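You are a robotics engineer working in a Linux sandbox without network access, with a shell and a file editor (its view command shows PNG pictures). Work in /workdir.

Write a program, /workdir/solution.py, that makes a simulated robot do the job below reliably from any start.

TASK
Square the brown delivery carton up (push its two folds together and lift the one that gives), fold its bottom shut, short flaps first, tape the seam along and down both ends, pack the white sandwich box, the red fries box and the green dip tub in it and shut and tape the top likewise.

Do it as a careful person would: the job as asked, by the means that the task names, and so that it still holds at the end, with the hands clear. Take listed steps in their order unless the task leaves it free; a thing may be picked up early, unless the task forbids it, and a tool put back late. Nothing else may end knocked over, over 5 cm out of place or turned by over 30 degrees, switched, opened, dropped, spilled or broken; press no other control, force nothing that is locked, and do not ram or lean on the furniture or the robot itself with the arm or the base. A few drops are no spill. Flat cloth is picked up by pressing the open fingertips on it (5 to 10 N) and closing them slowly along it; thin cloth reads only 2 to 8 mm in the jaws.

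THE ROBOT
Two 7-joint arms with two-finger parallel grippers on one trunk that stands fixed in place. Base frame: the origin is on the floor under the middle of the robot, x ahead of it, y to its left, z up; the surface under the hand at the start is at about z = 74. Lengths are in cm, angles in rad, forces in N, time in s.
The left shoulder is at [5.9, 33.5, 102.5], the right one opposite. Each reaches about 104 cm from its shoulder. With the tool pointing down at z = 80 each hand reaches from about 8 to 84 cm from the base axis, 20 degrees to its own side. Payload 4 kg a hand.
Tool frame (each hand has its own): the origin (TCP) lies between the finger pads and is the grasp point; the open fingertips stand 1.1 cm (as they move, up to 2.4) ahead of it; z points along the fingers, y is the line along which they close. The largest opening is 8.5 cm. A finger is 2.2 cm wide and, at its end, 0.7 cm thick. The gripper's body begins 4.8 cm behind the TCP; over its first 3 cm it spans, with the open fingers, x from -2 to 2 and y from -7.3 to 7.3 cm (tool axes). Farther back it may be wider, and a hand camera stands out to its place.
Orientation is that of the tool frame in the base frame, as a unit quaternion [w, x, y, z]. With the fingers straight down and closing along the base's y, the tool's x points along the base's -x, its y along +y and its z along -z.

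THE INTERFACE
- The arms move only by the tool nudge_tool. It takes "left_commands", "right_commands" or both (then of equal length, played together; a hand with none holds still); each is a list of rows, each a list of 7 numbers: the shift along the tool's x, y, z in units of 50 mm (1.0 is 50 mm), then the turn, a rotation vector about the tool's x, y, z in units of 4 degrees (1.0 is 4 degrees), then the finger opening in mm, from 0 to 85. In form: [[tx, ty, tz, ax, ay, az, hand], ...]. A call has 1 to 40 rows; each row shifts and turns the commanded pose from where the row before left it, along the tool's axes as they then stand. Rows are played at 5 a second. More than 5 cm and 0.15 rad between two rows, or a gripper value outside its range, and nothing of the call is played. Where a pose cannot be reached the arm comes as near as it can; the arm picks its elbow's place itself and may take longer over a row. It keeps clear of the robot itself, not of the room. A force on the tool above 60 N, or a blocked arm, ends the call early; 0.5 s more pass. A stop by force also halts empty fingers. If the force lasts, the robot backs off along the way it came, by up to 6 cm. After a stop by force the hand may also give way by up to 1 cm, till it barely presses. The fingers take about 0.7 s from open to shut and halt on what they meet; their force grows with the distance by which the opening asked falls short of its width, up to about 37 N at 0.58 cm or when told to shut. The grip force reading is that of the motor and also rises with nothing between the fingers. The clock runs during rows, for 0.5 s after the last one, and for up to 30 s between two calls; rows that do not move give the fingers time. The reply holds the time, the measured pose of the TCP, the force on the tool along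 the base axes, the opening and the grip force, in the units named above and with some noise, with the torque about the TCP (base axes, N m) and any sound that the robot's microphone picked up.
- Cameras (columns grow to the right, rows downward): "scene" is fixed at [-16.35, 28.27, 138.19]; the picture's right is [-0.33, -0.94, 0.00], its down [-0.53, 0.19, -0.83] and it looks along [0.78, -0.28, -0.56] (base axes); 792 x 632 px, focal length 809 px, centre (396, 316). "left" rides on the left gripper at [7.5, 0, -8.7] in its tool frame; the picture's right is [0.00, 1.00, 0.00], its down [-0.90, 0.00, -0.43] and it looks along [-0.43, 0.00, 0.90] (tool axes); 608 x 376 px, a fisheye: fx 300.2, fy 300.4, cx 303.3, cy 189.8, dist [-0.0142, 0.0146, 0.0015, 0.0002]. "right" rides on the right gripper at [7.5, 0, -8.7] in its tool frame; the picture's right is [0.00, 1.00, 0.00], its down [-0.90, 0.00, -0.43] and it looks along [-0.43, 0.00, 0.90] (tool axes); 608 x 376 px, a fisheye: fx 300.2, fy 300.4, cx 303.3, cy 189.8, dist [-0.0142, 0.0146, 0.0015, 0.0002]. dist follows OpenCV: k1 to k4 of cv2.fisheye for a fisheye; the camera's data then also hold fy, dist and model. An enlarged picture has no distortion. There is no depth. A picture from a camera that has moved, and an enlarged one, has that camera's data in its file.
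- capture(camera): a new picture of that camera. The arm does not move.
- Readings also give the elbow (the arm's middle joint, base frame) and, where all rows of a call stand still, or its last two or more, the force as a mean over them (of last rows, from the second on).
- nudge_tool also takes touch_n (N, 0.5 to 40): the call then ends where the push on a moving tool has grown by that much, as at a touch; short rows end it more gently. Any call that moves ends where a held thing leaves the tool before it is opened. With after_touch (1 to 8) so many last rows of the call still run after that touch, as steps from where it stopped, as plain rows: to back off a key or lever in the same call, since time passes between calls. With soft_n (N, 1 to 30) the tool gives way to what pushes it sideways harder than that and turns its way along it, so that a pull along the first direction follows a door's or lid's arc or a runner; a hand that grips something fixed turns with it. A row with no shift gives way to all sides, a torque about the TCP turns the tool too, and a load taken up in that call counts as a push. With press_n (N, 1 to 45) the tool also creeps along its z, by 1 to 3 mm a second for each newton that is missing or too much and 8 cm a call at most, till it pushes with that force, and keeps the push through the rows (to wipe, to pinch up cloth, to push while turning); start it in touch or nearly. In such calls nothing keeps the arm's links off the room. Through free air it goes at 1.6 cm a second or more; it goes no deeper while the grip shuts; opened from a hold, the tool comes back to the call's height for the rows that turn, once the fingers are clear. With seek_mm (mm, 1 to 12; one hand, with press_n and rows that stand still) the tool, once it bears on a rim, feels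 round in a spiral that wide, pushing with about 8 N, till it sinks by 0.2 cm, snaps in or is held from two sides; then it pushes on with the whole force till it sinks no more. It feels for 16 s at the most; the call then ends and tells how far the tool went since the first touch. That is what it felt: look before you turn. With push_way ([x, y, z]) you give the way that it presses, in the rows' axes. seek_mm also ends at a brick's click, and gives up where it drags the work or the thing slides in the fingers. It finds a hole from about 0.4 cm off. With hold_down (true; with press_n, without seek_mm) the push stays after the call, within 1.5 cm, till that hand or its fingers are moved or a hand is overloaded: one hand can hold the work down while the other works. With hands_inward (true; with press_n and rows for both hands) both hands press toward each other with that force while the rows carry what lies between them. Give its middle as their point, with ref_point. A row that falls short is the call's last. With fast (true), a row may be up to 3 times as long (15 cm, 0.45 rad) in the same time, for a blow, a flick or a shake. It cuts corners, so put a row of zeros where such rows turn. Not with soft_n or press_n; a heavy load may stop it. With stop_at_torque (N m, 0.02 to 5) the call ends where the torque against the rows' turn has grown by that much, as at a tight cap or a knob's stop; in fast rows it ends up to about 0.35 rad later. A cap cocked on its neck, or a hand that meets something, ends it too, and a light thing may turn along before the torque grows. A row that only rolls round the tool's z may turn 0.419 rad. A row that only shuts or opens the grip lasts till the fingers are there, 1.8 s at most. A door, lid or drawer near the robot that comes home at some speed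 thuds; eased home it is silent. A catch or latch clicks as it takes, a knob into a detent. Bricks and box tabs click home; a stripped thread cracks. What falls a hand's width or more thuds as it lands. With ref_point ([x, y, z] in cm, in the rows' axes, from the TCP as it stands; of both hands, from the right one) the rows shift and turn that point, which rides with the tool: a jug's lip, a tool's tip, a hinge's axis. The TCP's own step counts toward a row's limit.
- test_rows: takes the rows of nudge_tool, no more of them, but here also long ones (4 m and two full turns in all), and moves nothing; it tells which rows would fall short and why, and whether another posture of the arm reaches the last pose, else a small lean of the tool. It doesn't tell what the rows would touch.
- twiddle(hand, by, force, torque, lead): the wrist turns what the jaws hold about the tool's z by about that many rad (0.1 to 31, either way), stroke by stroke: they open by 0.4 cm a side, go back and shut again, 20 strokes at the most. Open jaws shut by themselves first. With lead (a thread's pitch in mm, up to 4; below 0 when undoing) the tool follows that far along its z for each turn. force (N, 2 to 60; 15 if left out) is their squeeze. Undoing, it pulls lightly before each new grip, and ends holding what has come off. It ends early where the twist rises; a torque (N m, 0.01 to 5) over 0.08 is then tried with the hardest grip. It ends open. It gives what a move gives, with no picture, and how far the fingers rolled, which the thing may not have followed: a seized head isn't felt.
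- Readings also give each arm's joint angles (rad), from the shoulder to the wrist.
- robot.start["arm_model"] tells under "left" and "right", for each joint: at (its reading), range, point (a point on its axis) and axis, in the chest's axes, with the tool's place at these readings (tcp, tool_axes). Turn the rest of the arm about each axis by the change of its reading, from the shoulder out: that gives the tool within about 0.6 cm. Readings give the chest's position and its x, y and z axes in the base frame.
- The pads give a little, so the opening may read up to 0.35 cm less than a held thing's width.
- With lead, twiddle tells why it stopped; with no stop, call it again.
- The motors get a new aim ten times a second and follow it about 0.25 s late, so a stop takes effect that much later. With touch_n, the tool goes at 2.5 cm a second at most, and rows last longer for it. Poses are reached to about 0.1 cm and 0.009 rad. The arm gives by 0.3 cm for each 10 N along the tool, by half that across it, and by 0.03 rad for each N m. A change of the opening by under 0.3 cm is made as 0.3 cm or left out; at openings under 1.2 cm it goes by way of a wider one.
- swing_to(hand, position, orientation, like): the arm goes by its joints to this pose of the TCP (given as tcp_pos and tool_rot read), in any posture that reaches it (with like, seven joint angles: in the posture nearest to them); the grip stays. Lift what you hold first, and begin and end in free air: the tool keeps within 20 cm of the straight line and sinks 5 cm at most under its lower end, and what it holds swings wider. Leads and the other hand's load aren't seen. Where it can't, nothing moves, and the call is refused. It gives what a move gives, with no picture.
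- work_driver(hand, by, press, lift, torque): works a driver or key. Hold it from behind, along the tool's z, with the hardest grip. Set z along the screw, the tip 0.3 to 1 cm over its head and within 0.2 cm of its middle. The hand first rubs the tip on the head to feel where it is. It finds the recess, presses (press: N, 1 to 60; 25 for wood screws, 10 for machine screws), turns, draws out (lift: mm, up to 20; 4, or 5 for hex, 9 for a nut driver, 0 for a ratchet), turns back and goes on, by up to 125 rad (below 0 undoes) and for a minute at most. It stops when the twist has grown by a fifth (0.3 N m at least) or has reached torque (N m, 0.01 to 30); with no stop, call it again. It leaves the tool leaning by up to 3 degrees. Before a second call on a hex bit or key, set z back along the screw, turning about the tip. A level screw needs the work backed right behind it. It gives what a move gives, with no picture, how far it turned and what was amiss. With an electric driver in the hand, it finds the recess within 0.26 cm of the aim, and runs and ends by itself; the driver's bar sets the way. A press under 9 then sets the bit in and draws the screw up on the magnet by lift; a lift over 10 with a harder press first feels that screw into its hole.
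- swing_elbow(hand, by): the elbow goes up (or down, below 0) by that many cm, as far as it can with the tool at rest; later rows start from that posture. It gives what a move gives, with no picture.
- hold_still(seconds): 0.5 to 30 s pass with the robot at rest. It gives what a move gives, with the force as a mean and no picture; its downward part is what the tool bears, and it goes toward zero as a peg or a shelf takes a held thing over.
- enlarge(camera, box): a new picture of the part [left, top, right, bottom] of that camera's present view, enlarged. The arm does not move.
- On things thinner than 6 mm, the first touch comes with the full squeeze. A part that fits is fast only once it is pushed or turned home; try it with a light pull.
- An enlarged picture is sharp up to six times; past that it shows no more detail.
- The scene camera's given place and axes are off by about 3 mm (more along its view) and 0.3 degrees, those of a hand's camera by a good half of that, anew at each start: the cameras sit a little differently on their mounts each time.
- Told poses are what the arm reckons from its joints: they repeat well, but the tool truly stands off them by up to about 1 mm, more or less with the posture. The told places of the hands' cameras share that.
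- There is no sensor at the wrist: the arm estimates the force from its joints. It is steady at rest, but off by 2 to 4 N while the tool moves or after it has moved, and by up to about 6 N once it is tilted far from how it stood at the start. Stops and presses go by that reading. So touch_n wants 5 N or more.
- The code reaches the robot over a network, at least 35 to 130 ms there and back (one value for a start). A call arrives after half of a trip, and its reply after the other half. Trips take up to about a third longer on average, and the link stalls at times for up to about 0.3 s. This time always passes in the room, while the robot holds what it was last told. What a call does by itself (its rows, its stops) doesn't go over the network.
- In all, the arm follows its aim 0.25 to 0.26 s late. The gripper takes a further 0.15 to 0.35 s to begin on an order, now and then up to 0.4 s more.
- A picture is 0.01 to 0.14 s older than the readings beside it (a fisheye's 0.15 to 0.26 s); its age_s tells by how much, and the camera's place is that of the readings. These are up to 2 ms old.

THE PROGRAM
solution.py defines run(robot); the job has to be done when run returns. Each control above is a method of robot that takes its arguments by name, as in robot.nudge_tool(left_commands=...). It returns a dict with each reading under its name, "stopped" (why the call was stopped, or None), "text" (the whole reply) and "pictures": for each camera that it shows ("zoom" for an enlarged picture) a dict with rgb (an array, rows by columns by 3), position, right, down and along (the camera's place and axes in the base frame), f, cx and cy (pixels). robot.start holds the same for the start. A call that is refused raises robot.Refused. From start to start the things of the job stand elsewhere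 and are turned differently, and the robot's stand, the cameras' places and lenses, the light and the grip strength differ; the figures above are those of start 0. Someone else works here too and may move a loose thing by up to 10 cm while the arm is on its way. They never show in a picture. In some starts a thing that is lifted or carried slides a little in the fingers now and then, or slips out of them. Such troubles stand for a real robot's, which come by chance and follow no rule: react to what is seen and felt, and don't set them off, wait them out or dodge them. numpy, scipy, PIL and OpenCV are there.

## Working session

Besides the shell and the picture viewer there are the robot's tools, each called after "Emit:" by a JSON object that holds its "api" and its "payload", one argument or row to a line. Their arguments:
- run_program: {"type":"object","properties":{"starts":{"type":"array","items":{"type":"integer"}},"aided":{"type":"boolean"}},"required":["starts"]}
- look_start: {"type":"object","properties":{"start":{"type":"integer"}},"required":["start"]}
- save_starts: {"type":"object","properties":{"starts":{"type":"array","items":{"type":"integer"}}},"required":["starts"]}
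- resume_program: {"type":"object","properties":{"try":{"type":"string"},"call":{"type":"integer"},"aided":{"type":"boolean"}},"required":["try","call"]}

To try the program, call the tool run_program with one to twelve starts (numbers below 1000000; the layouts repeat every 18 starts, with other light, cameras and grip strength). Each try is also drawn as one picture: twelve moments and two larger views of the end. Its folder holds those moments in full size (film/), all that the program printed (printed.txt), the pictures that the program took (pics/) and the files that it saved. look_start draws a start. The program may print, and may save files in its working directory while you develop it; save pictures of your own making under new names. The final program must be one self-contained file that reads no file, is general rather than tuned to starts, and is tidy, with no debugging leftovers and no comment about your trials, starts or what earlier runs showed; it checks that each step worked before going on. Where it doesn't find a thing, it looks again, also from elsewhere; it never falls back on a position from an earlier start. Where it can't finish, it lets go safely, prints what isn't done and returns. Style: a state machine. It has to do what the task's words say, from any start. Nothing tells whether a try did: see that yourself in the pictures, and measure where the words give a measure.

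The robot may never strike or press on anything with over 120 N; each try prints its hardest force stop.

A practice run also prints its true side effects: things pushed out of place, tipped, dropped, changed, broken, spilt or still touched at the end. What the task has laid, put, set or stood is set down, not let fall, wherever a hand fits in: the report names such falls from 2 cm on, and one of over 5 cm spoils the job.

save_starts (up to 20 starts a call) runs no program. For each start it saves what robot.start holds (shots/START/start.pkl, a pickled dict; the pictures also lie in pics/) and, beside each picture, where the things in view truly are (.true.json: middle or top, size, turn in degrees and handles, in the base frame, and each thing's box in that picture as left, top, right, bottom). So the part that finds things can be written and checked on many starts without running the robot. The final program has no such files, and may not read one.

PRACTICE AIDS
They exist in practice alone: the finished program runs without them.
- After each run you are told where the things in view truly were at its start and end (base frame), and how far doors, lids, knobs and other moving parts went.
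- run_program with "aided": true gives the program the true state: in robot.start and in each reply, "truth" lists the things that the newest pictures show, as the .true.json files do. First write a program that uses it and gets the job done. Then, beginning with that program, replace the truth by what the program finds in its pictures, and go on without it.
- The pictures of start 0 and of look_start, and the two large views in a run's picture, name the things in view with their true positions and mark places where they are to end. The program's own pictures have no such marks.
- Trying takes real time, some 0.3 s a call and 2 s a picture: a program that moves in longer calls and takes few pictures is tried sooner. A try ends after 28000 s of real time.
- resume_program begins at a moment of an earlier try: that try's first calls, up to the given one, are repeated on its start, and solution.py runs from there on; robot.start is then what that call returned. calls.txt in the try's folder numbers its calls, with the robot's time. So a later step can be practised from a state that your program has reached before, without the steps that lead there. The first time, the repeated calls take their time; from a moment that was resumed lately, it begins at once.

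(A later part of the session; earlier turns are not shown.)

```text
truly, at the end (base frame, cm): brown delivery carton middle [57.0, -11.9, 87.6], turned -57.0 degrees; white sandwich box middle [60.5, 31.4, 77.3], turned -74.0 degrees; brown delivery carton inside top [64.3, -7.2, 92.1], turned -57.0 degrees; red fries box middle [51.3, 29.0, 77.2], turned -79.0 degrees; green dip tub middle [42.6, 26.7, 77.1], turned -76.0 degrees; brown delivery carton right bottom flap middle [70.9, -17.4, 96.6], turned to -0.0 degrees (shut 90.0, open 0.0); brown delivery carton right wall middle [70.9, -17.4, 87.6], turned to 89.7 degrees (shut 90.0, open 0.0); brown delivery carton front bottom flap middle [57.0, -11.9, 97.0], turned to 0.1 degrees (shut 90.0, open 0.0); brown delivery carton back bottom flap middle [71.6, -2.5, 97.0], turned to 0.0 degrees (shut 90.0, open 0.0); brown delivery carton right top flap middle [70.9, -17.3, 78.7], turned to 1.5 degrees (shut 90.0, open 0.0); tower sandwich leaflet middle [48.4, 85.1, 118.3], turned -45.0 degrees; brown delivery carton back wall middle [71.6, -2.5, 87.6], turned to 90.3 degrees (shut 90.0, open 0.0); brown delivery carton front top flap middle [57.0, -11.9, 78.3], turned to 0.3 degrees (shut 90.0, open 0.0); red tape gun middle [99.4, -27.9, 76.9], turned 155.0 degrees; brown delivery carton left bottom flap middle [57.7, 3.0, 96.6], turned to -0.0 degrees (shut 90.0, open 0.0); black order board middle [51.8, 29.1, 74.6], turned -76.0 degrees
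truly, parts that move: brown delivery carton left bottom flap turns from 90 (shut) to 0 (open) degrees: 0 at the start, 0 to 0 on the way, -0 at the end; brown delivery carton front bottom flap turns from 90 (shut) to 0 (open) degrees: 0 at the start, 0 to 0.1 on the way, 0.1 at the end; brown delivery carton left wall turns from 90 (shut) to 0 (open) degrees: 2 at the start, 2 to 135 on the way, 89.7 at the end; brown delivery carton back bottom flap turns from 90 (shut) to 0 (open) degrees: 0 at the start, 0 to 0 on the way, 0 at the end; brown delivery carton back wall turns from 90 (shut) to 0 (open) degrees: 178 at the start, 45 to 178 on the way, 90.3 at the end; brown delivery carton right bottom flap turns from 90 (shut) to 0 (open) degrees: -0 at the start, -0 to -0 on the way, -0 at the end; brown delivery carton left top flap turns from 90 (shut) to 0 (open) degrees: 0 at the start, 0 to 0 on the way, -0 at the end; brown delivery carton front top flap turns from 90 (shut) to 0 (open) degrees: 0 at the start, 0 to 0.3 on the way, 0.3 at the end
tape: the tape gun slipped out of the fingers
fetch_gun: the fingers do not get down beside the tape gun
tape: the tape gun slipped out of the fingers

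start 255: the program ran to its end; ended at 516 s after 190 calls; force stops 0; side effects: none; picture: runs/040_start255/film.png
truly, at the start (base frame, cm): brown delivery carton middle [60.7, 1.3, 74.2], turned -44.0 degrees; white sandwich box middle [46.4, 18.7, 77.3], turned -130.0 degrees; brown delivery carton inside top [57.6, -1.9, 82.8], turned -44.0 degrees; red fries box middle [39.4, 25.1, 77.2], turned -135.0 degrees; green dip tub middle [32.7, 31.2, 77.1], turned -132.0 degrees; black order board middle [39.7, 24.7, 74.6], turned -132.0 degrees; brown delivery carton left bottom flap middle [51.9, -2.7, 74.9], turned to 0.0 degrees (shut 90.0, open 0.0); brown delivery carton front bottom flap middle [54.2, -5.4, 74.2], turned to 0.0 degrees (shut 90.0, open 0.0); brown delivery carton left wall middle [58.2, 3.8, 74.9], turned to 2.0 degrees (shut 90.0, open 0.0); brown delivery carton back bottom flap middle [66.3, -17.3, 75.2], turned to 0.0 degrees (shut 90.0, open 0.0); brown delivery carton left top flap middle [64.5, 10.2, 74.9], turned to 0.0 degrees (shut 90.0, open 0.0); brown delivery carton right bottom flap middle [69.1, -19.4, 74.5], turned to -0.0 degrees (shut 90.0, open 0.0); brown delivery carton back wall middle [72.9, -10.6, 75.2], turned to 178.0 degrees (shut 90.0, open 0.0); brown delivery carton front top flap middle [67.3, 8.0, 74.2], turned to 0.0 degrees (shut 90.0, open 0.0); brown delivery carton right wall middle [75.4, -13.0, 74.5], turned to 2.0 degrees (shut 90.0, open 0.0)
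truly, at the end (base frame, cm): brown delivery carton middle [55.0, -15.6, 87.6], turned -64.0 degrees; white sandwich box middle [46.4, 18.7, 77.3], turned -130.0 degrees; brown delivery carton inside top [62.8, -11.8, 92.1], turned -64.0 degrees; red fries box middle [39.4, 25.1, 77.2], turned -135.0 degrees; green dip tub middle [32.7, 31.2, 77.1], turned -132.0 degrees; brown delivery carton back bottom flap middle [70.7, -8.1, 97.0], turned to 0.0 degrees (shut 90.0, open 0.0); brown delivery carton front bottom flap middle [55.0, -15.6, 97.0], turned to 0.0 degrees (shut 90.0, open 0.0); brown delivery carton left bottom flap middle [57.6, -0.9, 96.6], turned to -0.0 degrees (shut 90.0, open 0.0); brown delivery carton right bottom flap middle [68.2, -22.8, 96.6], turned to -0.0 degrees (shut 90.0, open 0.0); brown delivery carton left wall middle [57.6, -0.9, 87.6], turned to 89.4 degrees (shut 90.0, open 0.0); brown delivery carton back wall middle [70.7, -8.1, 87.6], turned to 90.6 degrees (shut 90.0, open 0.0); brown delivery carton right wall middle [68.2, -22.8, 87.6], turned to 89.4 degrees (shut 90.0, open 0.0); brown delivery carton left top flap middle [57.6, -0.9, 78.7], turned to -0.0 degrees (shut 90.0, open 0.0); brown delivery carton front top flap middle [55.1, -15.6, 78.3], turned to 0.2 degrees (shut 90.0, open 0.0); brown delivery carton back top flap middle [70.7, -8.1, 78.3], turned to 0.0 degrees (shut 90.0, open 0.0); red tape gun middle [91.7, -41.0, 76.9], turned 91.0 degrees
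truly, parts that move: brown delivery carton left bottom flap turns from 90 (shut) to 0 (open) degrees: 0 at the start, 0 to 0 on the way, -0 at the end; brown delivery carton front bottom flap turns from 90 (shut) to 0 (open) degrees: 0 at the start, 0 to 0.1 on the way, 0 at the end; brown delivery carton left wall turns from 90 (shut) to 0 (open) degrees: 2 at the start, 2 to 135 on the way, 89.4 at the end; brown delivery carton back bottom flap turns from 90 (shut) to 0 (open) degrees: 0 at the start, 0 to 0 on the way, 0 at the end; brown delivery carton left top flap turns from 90 (shut) to 0 (open) degrees: 0 at the start, 0 to 0 on the way, -0 at the end; brown delivery carton right bottom flap turns from 90 (shut) to 0 (open) degrees: -0 at the start, -0 to -0 on the way, -0 at the end; brown delivery carton back wall turns from 90 (shut) to 0 (open) degrees: 178 at the start, 45 to 178 on the way, 90.6 at the end; brown delivery carton front top flap turns from 90 (shut) to 0 (open) degrees: 0 at the start, 0 to 0.2 on the way, 0.2 at the end
tape: the tape gun slipped out of the fingers
tape: the tape gun slipped out of the fingers
tape: the tape gun slipped out of the fingers
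push_gun: the fingers do not get down beside the tape gun
push_gun: the fingers do not get down beside the tape gun
push_gun: the fingers do not get down beside the tape gun
push_gun: the fingers do not get down beside the tape gun
push_gun: the fingers do not get down beside the tape gun
Not done: taping its bottom, packing it, taping its top

start 256: the program ran to its end; ended at 663 s after 212 calls; force stops 0; side effects: order gun on the floor; picture: runs/040_start256/film.png
truly, at the start (base frame, cm): brown delivery carton middle [60.8, -13.4, 74.2], turned -45.0 degrees; white sandwich box middle [53.7, 12.1, 77.3], turned -58.0 degrees; brown delivery carton inside top [57.7, -16.6, 82.8], turned -45.0 degrees; red fries box middle [45.5, 7.3, 77.2], turned -63.0 degrees; green dip tub middle [37.7, 2.8, 77.1], turned -60.0 degrees; black order board middle [45.9, 7.6, 74.6], turned -60.0 degrees; brown delivery carton left top flap middle [64.7, -4.6, 74.9], turned to 0.0 degrees (shut 90.0, open 0.0); brown delivery carton left wall middle [58.3, -11.0, 74.9], turned to 2.0 degrees (shut 90.0, open 0.0); brown delivery carton left bottom flap middle [52.0, -17.3, 74.9], turned to 0.0 degrees (shut 90.0, open 0.0); brown delivery carton front bottom flap middle [54.2, -20.1, 74.2], turned to 0.0 degrees (shut 90.0, open 0.0); brown delivery carton front top flap middle [67.4, -6.8, 74.2], turned to 0.0 degrees (shut 90.0, open 0.0); brown delivery carton back bottom flap middle [66.2, -32.1, 75.2], turned to 0.0 degrees (shut 90.0, open 0.0); brown delivery carton right bottom flap middle [68.9, -34.3, 74.5], turned to -0.0 degrees (shut 90.0, open 0.0); brown delivery carton back wall middle [72.8, -25.5, 75.2], turned to 178.0 degrees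 (shut 90.0, open 0.0); brown delivery carton right wall middle [75.3, -28.0, 74.5], turned to 2.0 degrees (shut 90.0, open 0.0); carton leaflet middle [93.0, 6.7, 87.3], turned -45.0 degrees
truly, at the end (base frame, cm): brown delivery carton middle [54.1, -22.8, 87.6], turned -65.0 degrees; white sandwich box middle [53.7, 12.1, 77.3], turned -58.0 degrees; brown delivery carton inside top [61.9, -19.1, 92.1], turned -65.0 degrees; red fries box middle [45.5, 7.3, 77.2], turned -63.0 degrees; green dip tub middle [37.7, 2.8, 77.1], turned -60.0 degrees; tower sandwich leaflet middle [41.3, 78.0, 118.3], turned -45.0 degrees; brown delivery carton right bottom flap middle [67.1, -30.0, 96.6], turned to 0.0 degrees (shut 90.0, open 0.0); roller grill leaflet middle [41.3, 78.0, 87.3], turned -45.0 degrees; brown delivery carton right wall middle [67.1, -30.0, 87.6], turned to 90.8 degrees (shut 90.0, open 0.0)
truly, parts that move: brown delivery carton left top flap turns from 90 (shut) to 0 (open) degrees: 0 at the start, 0 to 0 on the way, -0 at the end; brown delivery carton left wall turns from 90 (shut) to 0 (open) degrees: 2 at the start, 2 to 135 on the way, 90.8 at the end; brown delivery carton left bottom flap turns from 90 (shut) to 0 (open) degrees: 0 at the start, 0 to 0 on the way, -0 at the end; brown delivery carton front bottom flap turns from 90 (shut) to 0 (open) degrees: 0 at the start, 0 to 0.1 on the way, 0.1 at the end; brown delivery carton front top flap turns from 90 (shut) to 0 (open) degrees: 0 at the start, 0 to 0.2 on the way, 0.2 at the end; brown delivery carton back bottom flap turns from 90 (shut) to 0 (open) degrees: 0 at the start, 0 to 0 on the way, 0 at the end; brown delivery carton right bottom flap turns from 90 (shut) to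 0 (open) degrees: -0 at the start, -0 to -0 on the way, 0 at the end; brown delivery carton back wall turns from 90 (shut) to 0 (open) degrees: 178 at the start, 45 to 178 on the way, 89.2 at the end
tape: the tape gun slipped out of the fingers
tape: the tape gun slipped out of the fingers

start 257: the program ran to its end; ended at 336 s after 148 calls; force stops 0; side effects: order gun on the floor; picture: runs/040_start257/film.png
truly, at the start (base frame, cm): brown delivery carton middle [60.3, -16.5, 74.2], turned -33.0 degrees; white sandwich box middle [47.6, 7.3, 77.3], turned -112.0 degrees; brown delivery carton inside top [57.9, -20.3, 82.8], turned -33.0 degrees; red fries box middle [38.9, 11.1, 77.2], turned -117.0 degrees; green dip tub middle [30.7, 14.7, 77.1], turned -114.0 degrees; black order board middle [39.4, 10.9, 74.6], turned -114.0 degrees; brown delivery carton left top flap middle [62.3, -7.1, 74.9], turned to 0.0 degrees (shut 90.0, open 0.0); brown delivery carton left bottom flap middle [52.5, -22.2, 74.9], turned to 0.0 degrees (shut 90.0, open 0.0); brown delivery carton front top flap middle [65.4, -8.6, 74.2], turned to 0.0 degrees (shut 90.0, open 0.0); brown delivery carton front bottom flap middle [55.3, -24.4, 74.2], turned to 0.0 degrees (shut 90.0, open 0.0); brown delivery carton left wall middle [57.4, -14.6, 74.9], turned to 2.0 degrees (shut 90.0, open 0.0); brown delivery carton back bottom flap middle [69.5, -33.6, 75.2], turned to 0.0 degrees (shut 90.0, open 0.0); brown delivery carton right bottom flap middle [72.7, -35.2, 74.5], turned to -0.0 degrees (shut 90.0, open 0.0); brown delivery carton back wall middle [74.6, -25.7, 75.2], turned to 178.0 degrees (shut 90.0, open 0.0); carton leaflet middle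 [93.1, 7.0, 87.3], turned -37.0 degrees; brown delivery carton right wall middle [77.6, -27.6, 74.5], turned to 2.0 degrees (shut 90.0, open 0.0)
truly, at the end (base frame, cm): brown delivery carton middle [52.6, -20.1, 87.6], turned -62.0 degrees; brown delivery carton inside top [60.2, -16.0, 92.1], turned -62.0 degrees; red fries box middle [38.9, 11.1, 77.2], turned -117.0 degrees; green dip tub middle [30.7, 14.7, 77.1], turned -114.0 degrees; brown delivery carton front bottom flap middle [52.6, -20.1, 97.0], turned to 0.4 degrees (shut 90.0, open 0.0); brown delivery carton back bottom flap middle [67.9, -12.0, 97.0], turned to 0.0 degrees (shut 90.0, open 0.0); brown delivery carton right bottom flap middle [65.9, -26.8, 96.6], turned to 0.0 degrees (shut 90.0, open 0.0); brown delivery carton left bottom flap middle [54.5, -5.3, 96.6], turned to -0.0 degrees (shut 90.0, open 0.0); brown delivery carton back wall middle [67.9, -12.0, 87.6], turned to 90.2 degrees (shut 90.0, open 0.0); brown delivery carton right wall middle [66.0, -26.8, 87.6], turned to 89.8 degrees (shut 90.0, open 0.0); brown delivery carton left wall middle [54.5, -5.3, 87.6], turned to 89.8 degrees (shut 90.0, open 0.0); brown delivery carton front top flap middle [52.6, -20.1, 78.3], turned to 0.3 degrees (shut 90.0, open 0.0); brown delivery carton back top flap middle [67.9, -12.0, 78.3], turned to 0.0 degrees (shut 90.0, open 0.0); brown delivery carton right top flap middle [65.9, -26.8, 78.7], turned to 0.7 degrees (shut 90.0, open 0.0); brown delivery carton left top flap middle [54.5, -5.3, 78.7], turned to 0.1 degrees (shut 90.0, open 0.0); black order board middle [39.4, 10.9, 74.6], turned -114.0 degrees
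truly, parts that move: brown delivery carton left top flap turns from 90 (shut) to 0 (open) degrees: 0 at the start, 0 to 0.1 on the way, 0.1 at the end; brown delivery carton left bottom flap turns from 90 (shut) to 0 (open) degrees: 0 at the start, 0 to 0 on the way, -0 at the end; brown delivery carton front top flap turns from 90 (shut) to 0 (open) degrees: 0 at the start, 0 to 0.3 on the way, 0.3 at the end; brown delivery carton front bottom flap turns from 90 (shut) to 0 (open) degrees: 0 at the start, 0 to 0.4 on the way, 0.4 at the end; brown delivery carton left wall turns from 90 (shut) to 0 (open) degrees: 2 at the start, 2 to 135 on the way, 89.8 at the end; brown delivery carton back bottom flap turns from 90 (shut) to 0 (open) degrees: 0 at the start, 0 to 0 on the way, 0 at the end; brown delivery carton right bottom flap turns from 90 (shut) to 0 (open) degrees: -0 at the start, -0 to -0 on the way, 0 at the end; brown delivery carton back wall turns from 90 (shut) to 0 (open) degrees: 178 at the start, 45 to 178 on the way, 90.2 at the end
tape: the tape gun slipped out of the fingers
tape: the tape gun slipped out of the fingers
push_gun: it found no way there; nothing moved
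back_off: the left arm does not get there
locate_gun: it found no way there; nothing moved
back_off: the left arm does not get there
locate_gun: it found no way there; nothing moved
back_off: the left arm does not get there
locate_gun: it found no way there; nothing moved
back_off: the left arm does not get there
locate_gun: it found no way there; nothing moved
back_off: the left arm does not get there
locate_gun: it found no way there; nothing moved
back_off: the left arm does not get there
Not done: taping its bottom, packing it, taping its top

start 258: the program ran to its end; ended at 650 s after 239 calls; force stops 0; side effects: order gun on the floor; picture: runs/040_start258/film.png
truly, at the start (base frame, cm): brown delivery carton middle [63.8, -10.7, 74.2], turned -53.0 degrees; white sandwich box middle [59.2, 18.8, 77.3], turned -51.0 degrees; brown delivery carton inside top [60.3, -13.3, 82.8], turned -53.0 degrees; red fries box middle [51.7, 13.1, 77.2], turned -56.0 degrees; green dip tub middle [44.5, 7.6, 77.1], turned -53.0 degrees; brown delivery carton back bottom flap middle [66.4, -29.9, 75.2], turned to 0.0 degrees (shut 90.0, open 0.0); black order board middle [52.1, 13.4, 74.6], turned -53.0 degrees; brown delivery carton front bottom flap middle [56.3, -16.3, 74.2], turned to 0.0 degrees (shut 90.0, open 0.0); brown delivery carton left bottom flap middle [54.5, -13.2, 74.9], turned to 0.0 degrees (shut 90.0, open 0.0); brown delivery carton back wall middle [74.0, -24.3, 75.2], turned to 178.0 degrees (shut 90.0, open 0.0); brown delivery carton left wall middle [61.8, -7.9, 74.9], turned to 2.0 degrees (shut 90.0, open 0.0); brown delivery carton back top flap middle [81.5, -18.8, 75.2], turned to 0.0 degrees (shut 90.0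, open 0.0); brown delivery carton front top flap middle [71.4, -5.1, 74.2], turned to 0.0 degrees (shut 90.0, open 0.0); brown delivery carton left top flap middle [69.0, -2.5, 74.9], turned to 0.0 degrees (shut 90.0, open 0.0); red tape gun middle [90.7, -35.2, 76.9], turned 47.0 degrees
truly, at the end (base frame, cm): brown delivery carton middle [55.0, -15.9, 87.6], turned -59.0 degrees; white sandwich box middle [59.2, 18.8, 77.3], turned -51.0 degrees; brown delivery carton inside top [62.4, -11.4, 92.1], turned -59.0 degrees; red fries box middle [51.7, 13.1, 77.2], turned -56.0 degrees; green dip tub middle [44.5, 7.6, 77.1], turned -53.0 degrees; tower sandwich leaflet middle [44.8, 81.6, 118.3], turned -45.0 degrees; brown delivery carton right bottom flap middle [68.7, -21.9, 96.6], turned to 0.0 degrees (shut 90.0, open 0.0); brown delivery carton right wall middle [68.7, -21.8, 87.6], turned to 90.2 degrees (shut 90.0, open 0.0); roller grill leaflet middle [44.8, 81.6, 87.3], turned -45.0 degrees
truly, parts that move: brown delivery carton back bottom flap turns from 90 (shut) to 0 (open) degrees: 0 at the start, 0 to 0 on the way, 0 at the end; brown delivery carton front bottom flap turns from 90 (shut) to 0 (open) degrees: 0 at the start, 0 to 0.1 on the way, 0.1 at the end; brown delivery carton left bottom flap turns from 90 (shut) to 0 (open) degrees: 0 at the start, 0 to 0 on the way, -0 at the end; brown delivery carton back wall turns from 90 (shut) to 0 (open) degrees: 178 at the start, 45 to 178 on the way, 89.8 at the end; brown delivery carton left wall turns from 90 (shut) to 0 (open) degrees: 2 at the start, 2 to 135 on the way, 90.2 at the end; brown delivery carton back top flap turns from 90 (shut) to 0 (open) degrees: 0 at the start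, 0 to 0 on the way, 0 at the end; brown delivery carton front top flap turns from 90 (shut) to 0 (open) degrees: 0 at the start, 0 to 0.5 on the way, 0.5 at the end; brown delivery carton left top flap turns from 90 (shut) to 0 (open) degrees: 0 at the start, 0 to 0 on the way, -0 at the end
tape: the tape gun slipped out of the fingers
tape: the tape gun slipped out of the fingers
locate_gun: the tape gun is not to be seen
locate_gun: the tape gun is not to be seen
locate_gun: the tape gun is not to be seen
locate_gun: the tape gun is not to be seen

start 259: the program ran to its end; ended at 662 s after 222 calls; force stops 0; side effects: none; picture: runs/040_start259/film.png
truly, at the start (base frame, cm): brown delivery carton middle [60.8, -15.5, 74.2], turned -100.0 degrees; white sandwich box middle [87.9, 13.3, 77.3], turned -89.0 degrees; brown delivery carton inside top [56.4, -14.8, 82.8], turned -100.0 degrees; red fries box middle [78.4, 13.5, 77.2], turned -94.0 degrees; green dip tub middle [69.4, 13.7, 77.1], turned -91.0 degrees; brown delivery carton front bottom flap middle [51.5, -13.9, 74.2], turned to 0.0 degrees (shut 90.0, open 0.0); brown delivery carton left bottom flap middle [52.5, -10.5, 74.9], turned to 0.0 degrees (shut 90.0, open 0.0); brown delivery carton back bottom flap middle [48.6, -30.6, 75.2], turned to 0.0 degrees (shut 90.0, open 0.0); brown delivery carton right bottom flap middle [48.4, -34.2, 74.5], turned to -0.0 degrees (shut 90.0, open 0.0); brown delivery carton left wall middle [61.4, -12.1, 74.9], turned to 2.0 degrees (shut 90.0, open 0.0); brown delivery carton back wall middle [57.8, -32.3, 75.2], turned to 178.0 degrees (shut 90.0, open 0.0); black order board middle [78.9, 13.5, 74.6], turned -91.0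 degrees; brown delivery carton right wall middle [57.2, -35.8, 74.5], turned to 2.0 degrees (shut 90.0, open 0.0); brown delivery carton left top flap middle [70.3, -13.6, 74.9], turned to 0.0 degrees (shut 90.0, open 0.0); brown delivery carton front top flap middle [70.0, -17.2, 74.2], turned to 0.0 degrees (shut 90.0, open 0.0); brown delivery carton back top flap middle [67.1, -33.9, 75.2], turned to 0.0 degrees (shut 90.0, open 0.0)
truly, at the end (base frame, cm): brown delivery carton middle [52.7, -22.3, 87.6], turned -68.0 degrees; white sandwich box middle [87.9, 13.3, 77.3], turned -89.0 degrees; red fries box middle [78.4, 13.5, 77.2], turned -94.0 degrees; green dip tub middle [69.4, 13.7, 77.1], turned -91.0 degrees; brown delivery carton right bottom flap middle [65.3, -30.2, 96.6], turned to -0.0 degrees (shut 90.0, open 0.0); brown delivery carton right wall middle [65.3, -30.2, 87.6], turned to 90.6 degrees (shut 90.0, open 0.0); brown delivery carton front bottom flap middle [52.7, -22.3, 97.0], turned to 0.0 degrees (shut 90.0, open 0.0); brown delivery carton back bottom flap middle [68.7, -15.5, 97.0], turned to 0.0 degrees (shut 90.0, open 0.0); brown delivery carton right top flap middle [65.3, -30.1, 78.7], turned to 1.1 degrees (shut 90.0, open 0.0); red tape gun middle [85.0, -54.9, 76.9], turned 75.0 degrees; brown delivery carton back wall middle [68.7, -15.5, 87.6], turned to 89.4 degrees (shut 90.0, open 0.0); brown delivery carton left bottom flap middle [56.1, -7.6, 96.6], turned to 0.0 degrees (shut 90.0, open 0.0); brown delivery carton front top flap middle [52.7, -22.3, 78.3], turned to 0.2 degrees (shut 90.0, open 0.0); brown delivery carton back top flap middle [68.7, -15.5, 78.3], turned to 0.0 degrees (shut 90.0, open 0.0)
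truly, parts that move: brown delivery carton front bottom flap turns from 90 (shut) to 0 (open) degrees: 0 at the start, 0 to 0 on the way, 0 at the end; brown delivery carton left bottom flap turns from 90 (shut) to 0 (open) degrees: 0 at the start, 0 to 0 on the way, 0 at the end; brown delivery carton back bottom flap turns from 90 (shut) to 0 (open) degrees: 0 at the start, 0 to 0 on the way, 0 at the end; brown delivery carton right bottom flap turns from 90 (shut) to 0 (open) degrees: -0 at the start, -0 to -0 on the way, -0 at the end; brown delivery carton left wall turns from 90 (shut) to 0 (open) degrees: 2 at the start, 2 to 135 on the way, 90.6 at the end; brown delivery carton back wall turns from 90 (shut) to 0 (open) degrees: 178 at the start, 45 to 178 on the way, 89.4 at the end; brown delivery carton right wall turns from 90 (shut) to 0 (open) degrees: 2 at the start, 2 to 93.1 on the way, 90.6 at the end; brown delivery carton left top flap turns from 90 (shut) to 0 (open) degrees: 0 at the start, 0 to 0 on the way, 0 at the end
tape: the tape gun slipped out of the fingers
tape: the tape gun slipped out of the fingers
tape: the tape gun slipped out of the fingers

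start 260: the program ran to its end; ended at 656 s after 179 calls; force stops 0; side effects: none; picture: runs/040_start260/film.png
truly, at the start (base frame, cm): brown delivery carton middle [60.6, -10.1, 74.2], turned -53.0 degrees; white sandwich box middle [52.6, 12.3, 77.3], turned -135.0 degrees; brown delivery carton inside top [57.0, -12.8, 82.8], turned -53.0 degrees; red fries box middle [46.1, 19.2, 77.2], turned -140.0 degrees; green dip tub middle [40.0, 25.8, 77.1], turned -137.0 degrees; black order board middle [46.5, 18.9, 74.6], turned -137.0 degrees; brown delivery carton left bottom flap middle [51.2, -12.7, 74.9], turned to 0.0 degrees (shut 90.0, open 0.0); brown delivery carton front bottom flap middle [53.0, -15.7, 74.2], turned to 0.0 degrees (shut 90.0, open 0.0); brown delivery carton back bottom flap middle [63.1, -29.4, 75.2], turned to 0.0 degrees (shut 90.0, open 0.0); brown delivery carton left wall middle [58.5, -7.3, 74.9], turned to 2.0 degrees (shut 90.0, open 0.0); brown delivery carton right bottom flap middle [65.6, -31.9, 74.5], turned to -0.0 degrees (shut 90.0, open 0.0); brown delivery carton back wall middle [70.7, -23.8, 75.2], turned to 178.0 degrees (shut 90.0, open 0.0); brown delivery carton left top flap middle [65.7, -1.9, 74.9], turned to 0.0 degrees (shut 90.0, open 0.0); brown delivery carton right wall middle [72.8, -26.6, 74.5], turned to 2.0 degrees (shut 90.0, open 0.0); brown delivery carton front top flap middle [68.1, -4.5, 74.2], turned to 0.0 degrees (shut 90.0, open 0.0); brown delivery carton back top flap middle [78.2, -18.2, 75.2], turned to 0.0 degrees (shut 90.0, open 0.0)
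truly, at the end (base frame, cm): brown delivery carton middle [53.8, -21.8, 87.6], turned -65.0 degrees; white sandwich box middle [52.6, 12.3, 77.3], turned -135.0 degrees; brown delivery carton inside top [61.7, -18.2, 92.1], turned -65.0 degrees; red fries box middle [46.1, 19.2, 77.2], turned -140.0 degrees; green dip tub middle [40.0, 25.8, 77.1], turned -137.0 degrees; brown delivery carton right bottom flap middle [66.8, -29.3, 96.6], turned to -0.0 degrees (shut 90.0, open 0.0); tower sandwich leaflet middle [41.3, 78.0, 118.3], turned -45.0 degrees; brown delivery carton right wall middle [66.8, -29.3, 87.6], turned to 89.5 degrees (shut 90.0, open 0.0); brown delivery carton front bottom flap middle [53.8, -21.8, 97.0], turned to 0.1 degrees (shut 90.0, open 0.0); brown delivery carton right top flap middle [66.7, -29.2, 78.7], turned to 1.4 degrees (shut 90.0, open 0.0); brown delivery carton back bottom flap middle [69.7, -14.7, 97.0], turned to 0.0 degrees (shut 90.0, open 0.0); red tape gun middle [89.5, -42.7, 76.9], turned 159.0 degrees; roller grill leaflet middle [41.3, 78.0, 87.3], turned -45.0 degrees; brown delivery carton back wall middle [69.7, -14.7, 87.6], turned to 90.5 degrees (shut 90.0, open 0.0); brown delivery carton front top flap middle [53.8, -21.8, 78.3], turned to 0.1 degrees (shut 90.0, open 0.0)
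truly, parts that move: brown delivery carton left bottom flap turns from 90 (shut) to 0 (open) degrees: 0 at the start, 0 to 0 on the way, 0 at the end; brown delivery carton front bottom flap turns from 90 (shut) to 0 (open) degrees: 0 at the start, 0 to 0.1 on the way, 0.1 at the end; brown delivery carton back bottom flap turns from 90 (shut) to 0 (open) degrees: 0 at the start, 0 to 0 on the way, 0 at the end; brown delivery carton left wall turns from 90 (shut) to 0 (open) degrees: 2 at the start, 2 to 135 on the way, 89.5 at the end; brown delivery carton right bottom flap turns from 90 (shut) to 0 (open) degrees: -0 at the start, -0 to -0 on the way, -0 at the end; brown delivery carton back wall turns from 90 (shut) to 0 (open) degrees: 178 at the start, 45 to 178 on the way, 90.5 at the end; brown delivery carton left top flap turns from 90 (shut) to 0 (open) degrees: 0 at the start, 0 to 0 on the way, 0 at the end; brown delivery carton right wall turns from 90 (shut) to 0 (open) degrees: 2 at the start, 2 to 135 on the way, 89.5 at the end
tape: the tape gun slipped out of the fingers

start 261: the program ran to its end; ended at 401 s after 140 calls; force stops 0; side effects: none; picture: runs/040_start261/film.png
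truly, at the start (base frame, cm): brown delivery carton middle [67.9, -21.5, 74.2], turned -101.0 degrees; white sandwich box middle [75.4, 18.4, 77.3], turned 15.0 degrees; brown delivery carton inside top [63.5, -20.7, 82.8], turned -101.0 degrees; red fries box middle [77.5, 9.2, 77.2], turned 10.0 degrees; green dip tub middle [79.6, 0.4, 77.1], turned 13.0 degrees; brown delivery carton back bottom flap middle [55.5, -36.4, 75.2], turned to 0.0 degrees (shut 90.0, open 0.0); brown delivery carton front bottom flap middle [58.7, -19.7, 74.2], turned to 0.0 degrees (shut 90.0, open 0.0); brown delivery carton right bottom flap middle [55.2, -39.9, 74.5], turned to -0.0 degrees (shut 90.0, open 0.0); brown delivery carton left bottom flap middle [59.8, -16.4, 74.9], turned to 0.0 degrees (shut 90.0, open 0.0); black order board middle [77.4, 9.7, 74.6], turned 13.0 degrees; brown delivery carton back wall middle [64.7, -38.2, 75.2], turned to 178.0 degrees (shut 90.0, open 0.0); brown delivery carton right wall middle [64.0, -41.7, 74.5], turned to 2.0 degrees (shut 90.0, open 0.0); brown delivery carton left wall middle [68.6, -18.1, 74.9], turned to 2.0 degrees (shut 90.0, open 0.0); brown delivery carton back top flap middle [73.9, -40.0, 75.2], turned to 0.0 degrees (shut 90.0, open 0.0); brown delivery carton front top flap middle [77.1, -23.3, 74.2], turned to 0.0 degrees (shut 90.0, open 0.0); brown delivery carton right top flap middle [72.8, -43.4, 74.5], turned to -0.0 degrees (shut 90.0, open 0.0)
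truly, at the end (base frame, cm): brown delivery carton middle [51.8, -20.6, 87.6], turned -65.0 degrees; white sandwich box middle [75.4, 18.4, 77.3], turned 15.0 degrees; brown delivery carton inside top [59.7, -16.9, 92.1], turned -65.0 degrees; red fries box middle [77.5, 9.2, 77.2], turned 10.0 degrees; green dip tub middle [79.6, 0.4, 77.1], turned 13.0 degrees; brown delivery carton back bottom flap middle [67.4, -13.0, 97.0], turned to 0.0 degrees (shut 90.0, open 0.0); brown delivery carton front bottom flap middle [51.8, -20.6, 97.0], turned to 0.0 degrees (shut 90.0, open 0.0); brown delivery carton left bottom flap middle [54.5, -5.7, 96.6], turned to 0.0 degrees (shut 90.0, open 0.0); brown delivery carton right bottom flap middle [64.8, -27.8, 96.6], turned to -0.0 degrees (shut 90.0, open 0.0); brown delivery carton back wall middle [67.4, -13.0, 87.6], turned to 89.1 degrees (shut 90.0, open 0.0); brown delivery carton left wall middle [54.5, -5.7, 87.6], turned to 90.9 degrees (shut 90.0, open 0.0); brown delivery carton right wall middle [64.8, -27.8, 87.6], turned to 90.9 degrees (shut 90.0, open 0.0); brown delivery carton left top flap middle [54.5, -5.7, 78.7], turned to -0.0 degrees (shut 90.0, open 0.0); brown delivery carton back top flap middle [67.4, -13.0, 78.3], turned to 0.0 degrees (shut 90.0, open 0.0); brown delivery carton front top flap middle [51.8, -20.6, 78.3], turned to 0.1 degrees (shut 90.0, open 0.0); brown delivery carton right top flap middle [64.7, -27.7, 78.7], turned to 1.4 degrees (shut 90.0, open 0.0)
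truly, parts that move: brown delivery carton back bottom flap turns from 90 (shut) to 0 (open) degrees: 0 at the start, 0 to 0 on the way, 0 at the end; brown delivery carton front bottom flap turns from 90 (shut) to 0 (open) degrees: 0 at the start, 0 to 0 on the way, 0 at the end; brown delivery carton right bottom flap turns from 90 (shut) to 0 (open) degrees: -0 at the start, -0 to -0 on the way, -0 at the end; brown delivery carton left bottom flap turns from 90 (shut) to 0 (open) degrees: 0 at the start, 0 to 0 on the way, 0 at the end; brown delivery carton back wall turns from 90 (shut) to 0 (open) degrees: 178 at the start, 45 to 178 on the way, 89.1 at the end; brown delivery carton right wall turns from 90 (shut) to 0 (open) degrees: 2 at the start, 2 to 93.2 on the way, 90.9 at the end; brown delivery carton left wall turns from 90 (shut) to 0 (open) degrees: 2 at the start, 2 to 135 on the way, 90.9 at the end; brown delivery carton back top flap turns from 90 (shut) to 0 (open) degrees: 0 at the start, 0 to 0 on the way, 0 at the end
tape: the tape gun slipped out of the fingers
tape: the tape gun slipped out of the fingers
slide_gun: the tape gun lies where no hand gets at it
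slide_gun: the tape gun lies where no hand gets at it
slide_gun: the tape gun lies where no hand gets at it
slide_gun: the tape gun lies where no hand gets at it
slide_gun: the tape gun lies where no hand gets at it
Not done: taping its bottom, packing it, taping its top

start 262: the program ran to its end; ended at 468 s after 157 calls; force stops 0; side effects: none; picture: runs/040_start262/film.png
truly, at the start (base frame, cm): brown delivery carton middle [61.5, -12.9, 74.2], turned -55.0 degrees; white sandwich box middle [58.1, 19.7, 77.3], turned -103.0 degrees; brown delivery carton inside top [57.8, -15.5, 82.8], turned -55.0 degrees; red fries box middle [48.9, 22.1, 77.2], turned -108.0 degrees; green dip tub middle [40.2, 24.4, 77.1], turned -105.0 degrees; brown delivery carton left bottom flap middle [52.1, -15.2, 74.9], turned to 0.0 degrees (shut 90.0, open 0.0); brown delivery carton front bottom flap middle [53.8, -18.3, 74.2], turned to 0.0 degrees (shut 90.0, open 0.0); brown delivery carton left wall middle [59.5, -10.1, 74.9], turned to 2.0 degrees (shut 90.0, open 0.0); brown delivery carton back bottom flap middle [63.5, -32.2, 75.2], turned to 0.0 degrees (shut 90.0, open 0.0); black order board middle [49.4, 22.0, 74.6], turned -105.0 degrees; brown delivery carton back wall middle [71.2, -26.9, 75.2], turned to 178.0 degrees (shut 90.0, open 0.0); brown delivery carton left top flap middle [66.8, -4.9, 74.9], turned to 0.0 degrees (shut 90.0, open 0.0); brown delivery carton front top flap middle [69.2, -7.6, 74.2], turned to 0.0 degrees (shut 90.0, open 0.0); brown delivery carton back top flap middle [78.9, -21.5, 75.2], turned to 0.0 degrees (shut 90.0, open 0.0)
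truly, at the end (base frame, cm): brown delivery carton middle [54.2, -22.6, 87.6], turned -64.0 degrees; white sandwich box middle [58.1, 19.7, 77.3], turned -103.0 degrees; brown delivery carton inside top [62.0, -18.9, 92.1], turned -64.0 degrees; red fries box middle [48.9, 22.1, 77.2], turned -108.0 degrees; green dip tub middle [40.2, 24.4, 77.1], turned -105.0 degrees; brown delivery carton left bottom flap middle [56.7, -7.9, 96.6], turned to 0.0 degrees (shut 90.0, open 0.0); brown delivery carton front bottom flap middle [54.2, -22.6, 97.0], turned to 0.1 degrees (shut 90.0, open 0.0); brown delivery carton back bottom flap middle [69.9, -15.1, 97.0], turned to 0.0 degrees (shut 90.0, open 0.0); brown delivery carton right bottom flap middle [67.4, -29.9, 96.6], turned to -0.0 degrees (shut 90.0, open 0.0); brown delivery carton left wall middle [56.7, -7.9, 87.6], turned to 89.6 degrees (shut 90.0, open 0.0); brown delivery carton back wall middle [69.9, -15.1, 87.6], turned to 90.4 degrees (shut 90.0, open 0.0); brown delivery carton right wall middle [67.4, -29.9, 87.6], turned to 89.6 degrees (shut 90.0, open 0.0); brown delivery carton left top flap middle [56.7, -7.9, 78.7], turned to 0.0 degrees (shut 90.0, open 0.0); brown delivery carton front top flap middle [54.2, -22.6, 78.3], turned to 0.0 degrees (shut 90.0, open 0.0); brown delivery carton back top flap middle [69.9, -15.1, 78.3], turned to 0.0 degrees (shut 90.0, open 0.0); brown delivery carton right top flap middle [67.4, -29.9, 78.7], turned to -0.0 degrees (shut 90.0, open 0.0)
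truly, parts that move: brown delivery carton left bottom flap turns from 90 (shut) to 0 (open) degrees: 0 at the start, 0 to 0 on the way, 0 at the end; brown delivery carton front bottom flap turns from 90 (shut) to 0 (open) degrees: 0 at the start, 0 to 0.1 on the way, 0.1 at the end; brown delivery carton left wall turns from 90 (shut) to 0 (open) degrees: 2 at the start, 2 to 135 on the way, 89.6 at the end; brown delivery carton back bottom flap turns from 90 (shut) to 0 (open) degrees: 0 at the start, 0 to 0 on the way, 0 at the end; brown delivery carton back wall turns from 90 (shut) to 0 (open) degrees: 178 at the start, 45 to 178 on the way, 90.4 at the end; brown delivery carton left top flap turns from 90 (shut) to 0 (open) degrees: 0 at the start, 0 to 0 on the way, 0 at the end; brown delivery carton front top flap turns from 90 (shut) to 0 (open) degrees: 0 at the start, 0 to 0 on the way, 0 at the end; brown delivery carton back top flap turns from 90 (shut) to 0 (open) degrees: 0 at the start, 0 to 0 on the way, 0 at the end
tape: the tape gun slipped out of the fingers
tape: the tape gun slipped out of the fingers
slide_gun: the tape gun lies where no hand gets at it
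slide_gun: the tape gun lies where no hand gets at it
slide_gun: the tape gun lies where no hand gets at it
slide_gun: the tape gun lies where no hand gets at it
slide_gun: the tape gun lies where no hand gets at it
Not done: taping its bottom, packing it, taping its top

start 264: the program ran to its end; ended at 358 s after 141 calls; force stops 0; side effects: none; picture: runs/040_start264/film.png
truly, at the start (base frame, cm): brown delivery carton middle [58.5, -17.5, 74.2], turned -90.0 degrees; white sandwich box middle [61.9, 16.9, 77.3], turned 70.0 degrees; brown delivery carton inside top [54.0, -17.5, 82.8], turned -90.0 degrees; red fries box middle [70.8, 13.4, 77.2], turned 65.0 degrees; green dip tub middle [79.1, 10.1, 77.1], turned 68.0 degrees; brown delivery carton back bottom flap middle [49.1, -34.5, 75.2], turned to 0.0 degrees (shut 90.0, open 0.0); brown delivery carton front bottom flap middle [49.1, -17.5, 74.2], turned to 0.0 degrees (shut 90.0, open 0.0); brown delivery carton back wall middle [58.5, -34.5, 75.2], turned to 178.0 degrees (shut 90.0, open 0.0); brown delivery carton left bottom flap middle [49.5, -14.0, 74.9], turned to 0.0 degrees (shut 90.0, open 0.0); brown delivery carton left wall middle [58.5, -14.0, 74.9], turned to 2.0 degrees (shut 90.0, open 0.0); brown delivery carton back top flap middle [67.9, -34.5, 75.2], turned to 0.0 degrees (shut 90.0, open 0.0); black order board middle [70.3, 13.6, 74.6], turned 68.0 degrees; brown delivery carton front top flap middle [67.9, -17.5, 74.2], turned to 0.0 degrees (shut 90.0, open 0.0); brown delivery carton left top flap middle [67.5, -14.0, 74.9], turned to 0.0 degrees (shut 90.0, open 0.0); red tape gun middle [62.5, -59.0, 76.9], turned 0.0 degrees
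truly, at the end (base frame, cm): brown delivery carton middle [47.8, -28.9, 87.6], turned -69.0 degrees; white sandwich box middle [61.9, 16.9, 77.3], turned 70.0 degrees; brown delivery carton inside top [56.0, -25.9, 92.1], turned -69.0 degrees; red fries box middle [70.8, 13.4, 77.2], turned 65.0 degrees; green dip tub middle [79.1, 10.1, 77.1], turned 68.0 degrees; red tape gun middle [62.9, -59.2, 76.9], turned -1.0 degrees; brown delivery carton left bottom flap middle [51.7, -14.6, 96.6], turned to 0.0 degrees (shut 90.0, open 0.0); brown delivery carton front bottom flap middle [47.8, -28.9, 97.0], turned to 0.0 degrees (shut 90.0, open 0.0); brown delivery carton back bottom flap middle [64.2, -23.0, 97.0], turned to 0.0 degrees (shut 90.0, open 0.0); brown delivery carton left wall middle [51.7, -14.6, 87.6], turned to 89.4 degrees (shut 90.0, open 0.0); brown delivery carton right bottom flap middle [60.3, -37.4, 96.6], turned to -0.0 degrees (shut 90.0, open 0.0); brown delivery carton back wall middle [64.2, -23.0, 87.6], turned to 90.6 degrees (shut 90.0, open 0.0); brown delivery carton right wall middle [60.3, -37.4, 87.6], turned to 89.4 degrees (shut 90.0, open 0.0); brown delivery carton right top flap middle [60.3, -37.4, 78.7], turned to -0.0 degrees (shut 90.0, open 0.0); brown delivery carton left top flap middle [51.7, -14.6, 78.7], turned to -0.0 degrees (shut 90.0, open 0.0); brown delivery carton front top flap middle [47.9, -28.9, 78.3], turned to 0.4 degrees (shut 90.0, open 0.0)
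truly, parts that move: brown delivery carton back bottom flap turns from 90 (shut) to 0 (open) degrees: 0 at the start, 0 to 0 on the way, 0 at the end; brown delivery carton front bottom flap turns from 90 (shut) to 0 (open) degrees: 0 at the start, 0 to 0 on the way, 0 at the end; brown delivery carton back wall turns from 90 (shut) to 0 (open) degrees: 178 at the start, 45 to 178 on the way, 90.6 at the end; brown delivery carton left bottom flap turns from 90 (shut) to 0 (open) degrees: 0 at the start, 0 to 0 on the way, 0 at the end; brown delivery carton left wall turns from 90 (shut) to 0 (open) degrees: 2 at the start, 2 to 135 on the way, 89.4 at the end; brown delivery carton back top flap turns from 90 (shut) to 0 (open) degrees: 0 at the start, 0 to 0 on the way, -0 at the end; brown delivery carton front top flap turns from 90 (shut) to 0 (open) degrees: 0 at the start, 0 to 0.4 on the way, 0.4 at the end; brown delivery carton left top flap turns from 90 (shut) to 0 (open) degrees: 0 at the start, 0 to 0 on the way, -0 at the end
tape: the tape gun slipped out of the fingers
tape: the tape gun slipped out of the fingers
tape: the tape gun slipped out of the fingers
tape: the tape gun slipped out of the fingers
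```

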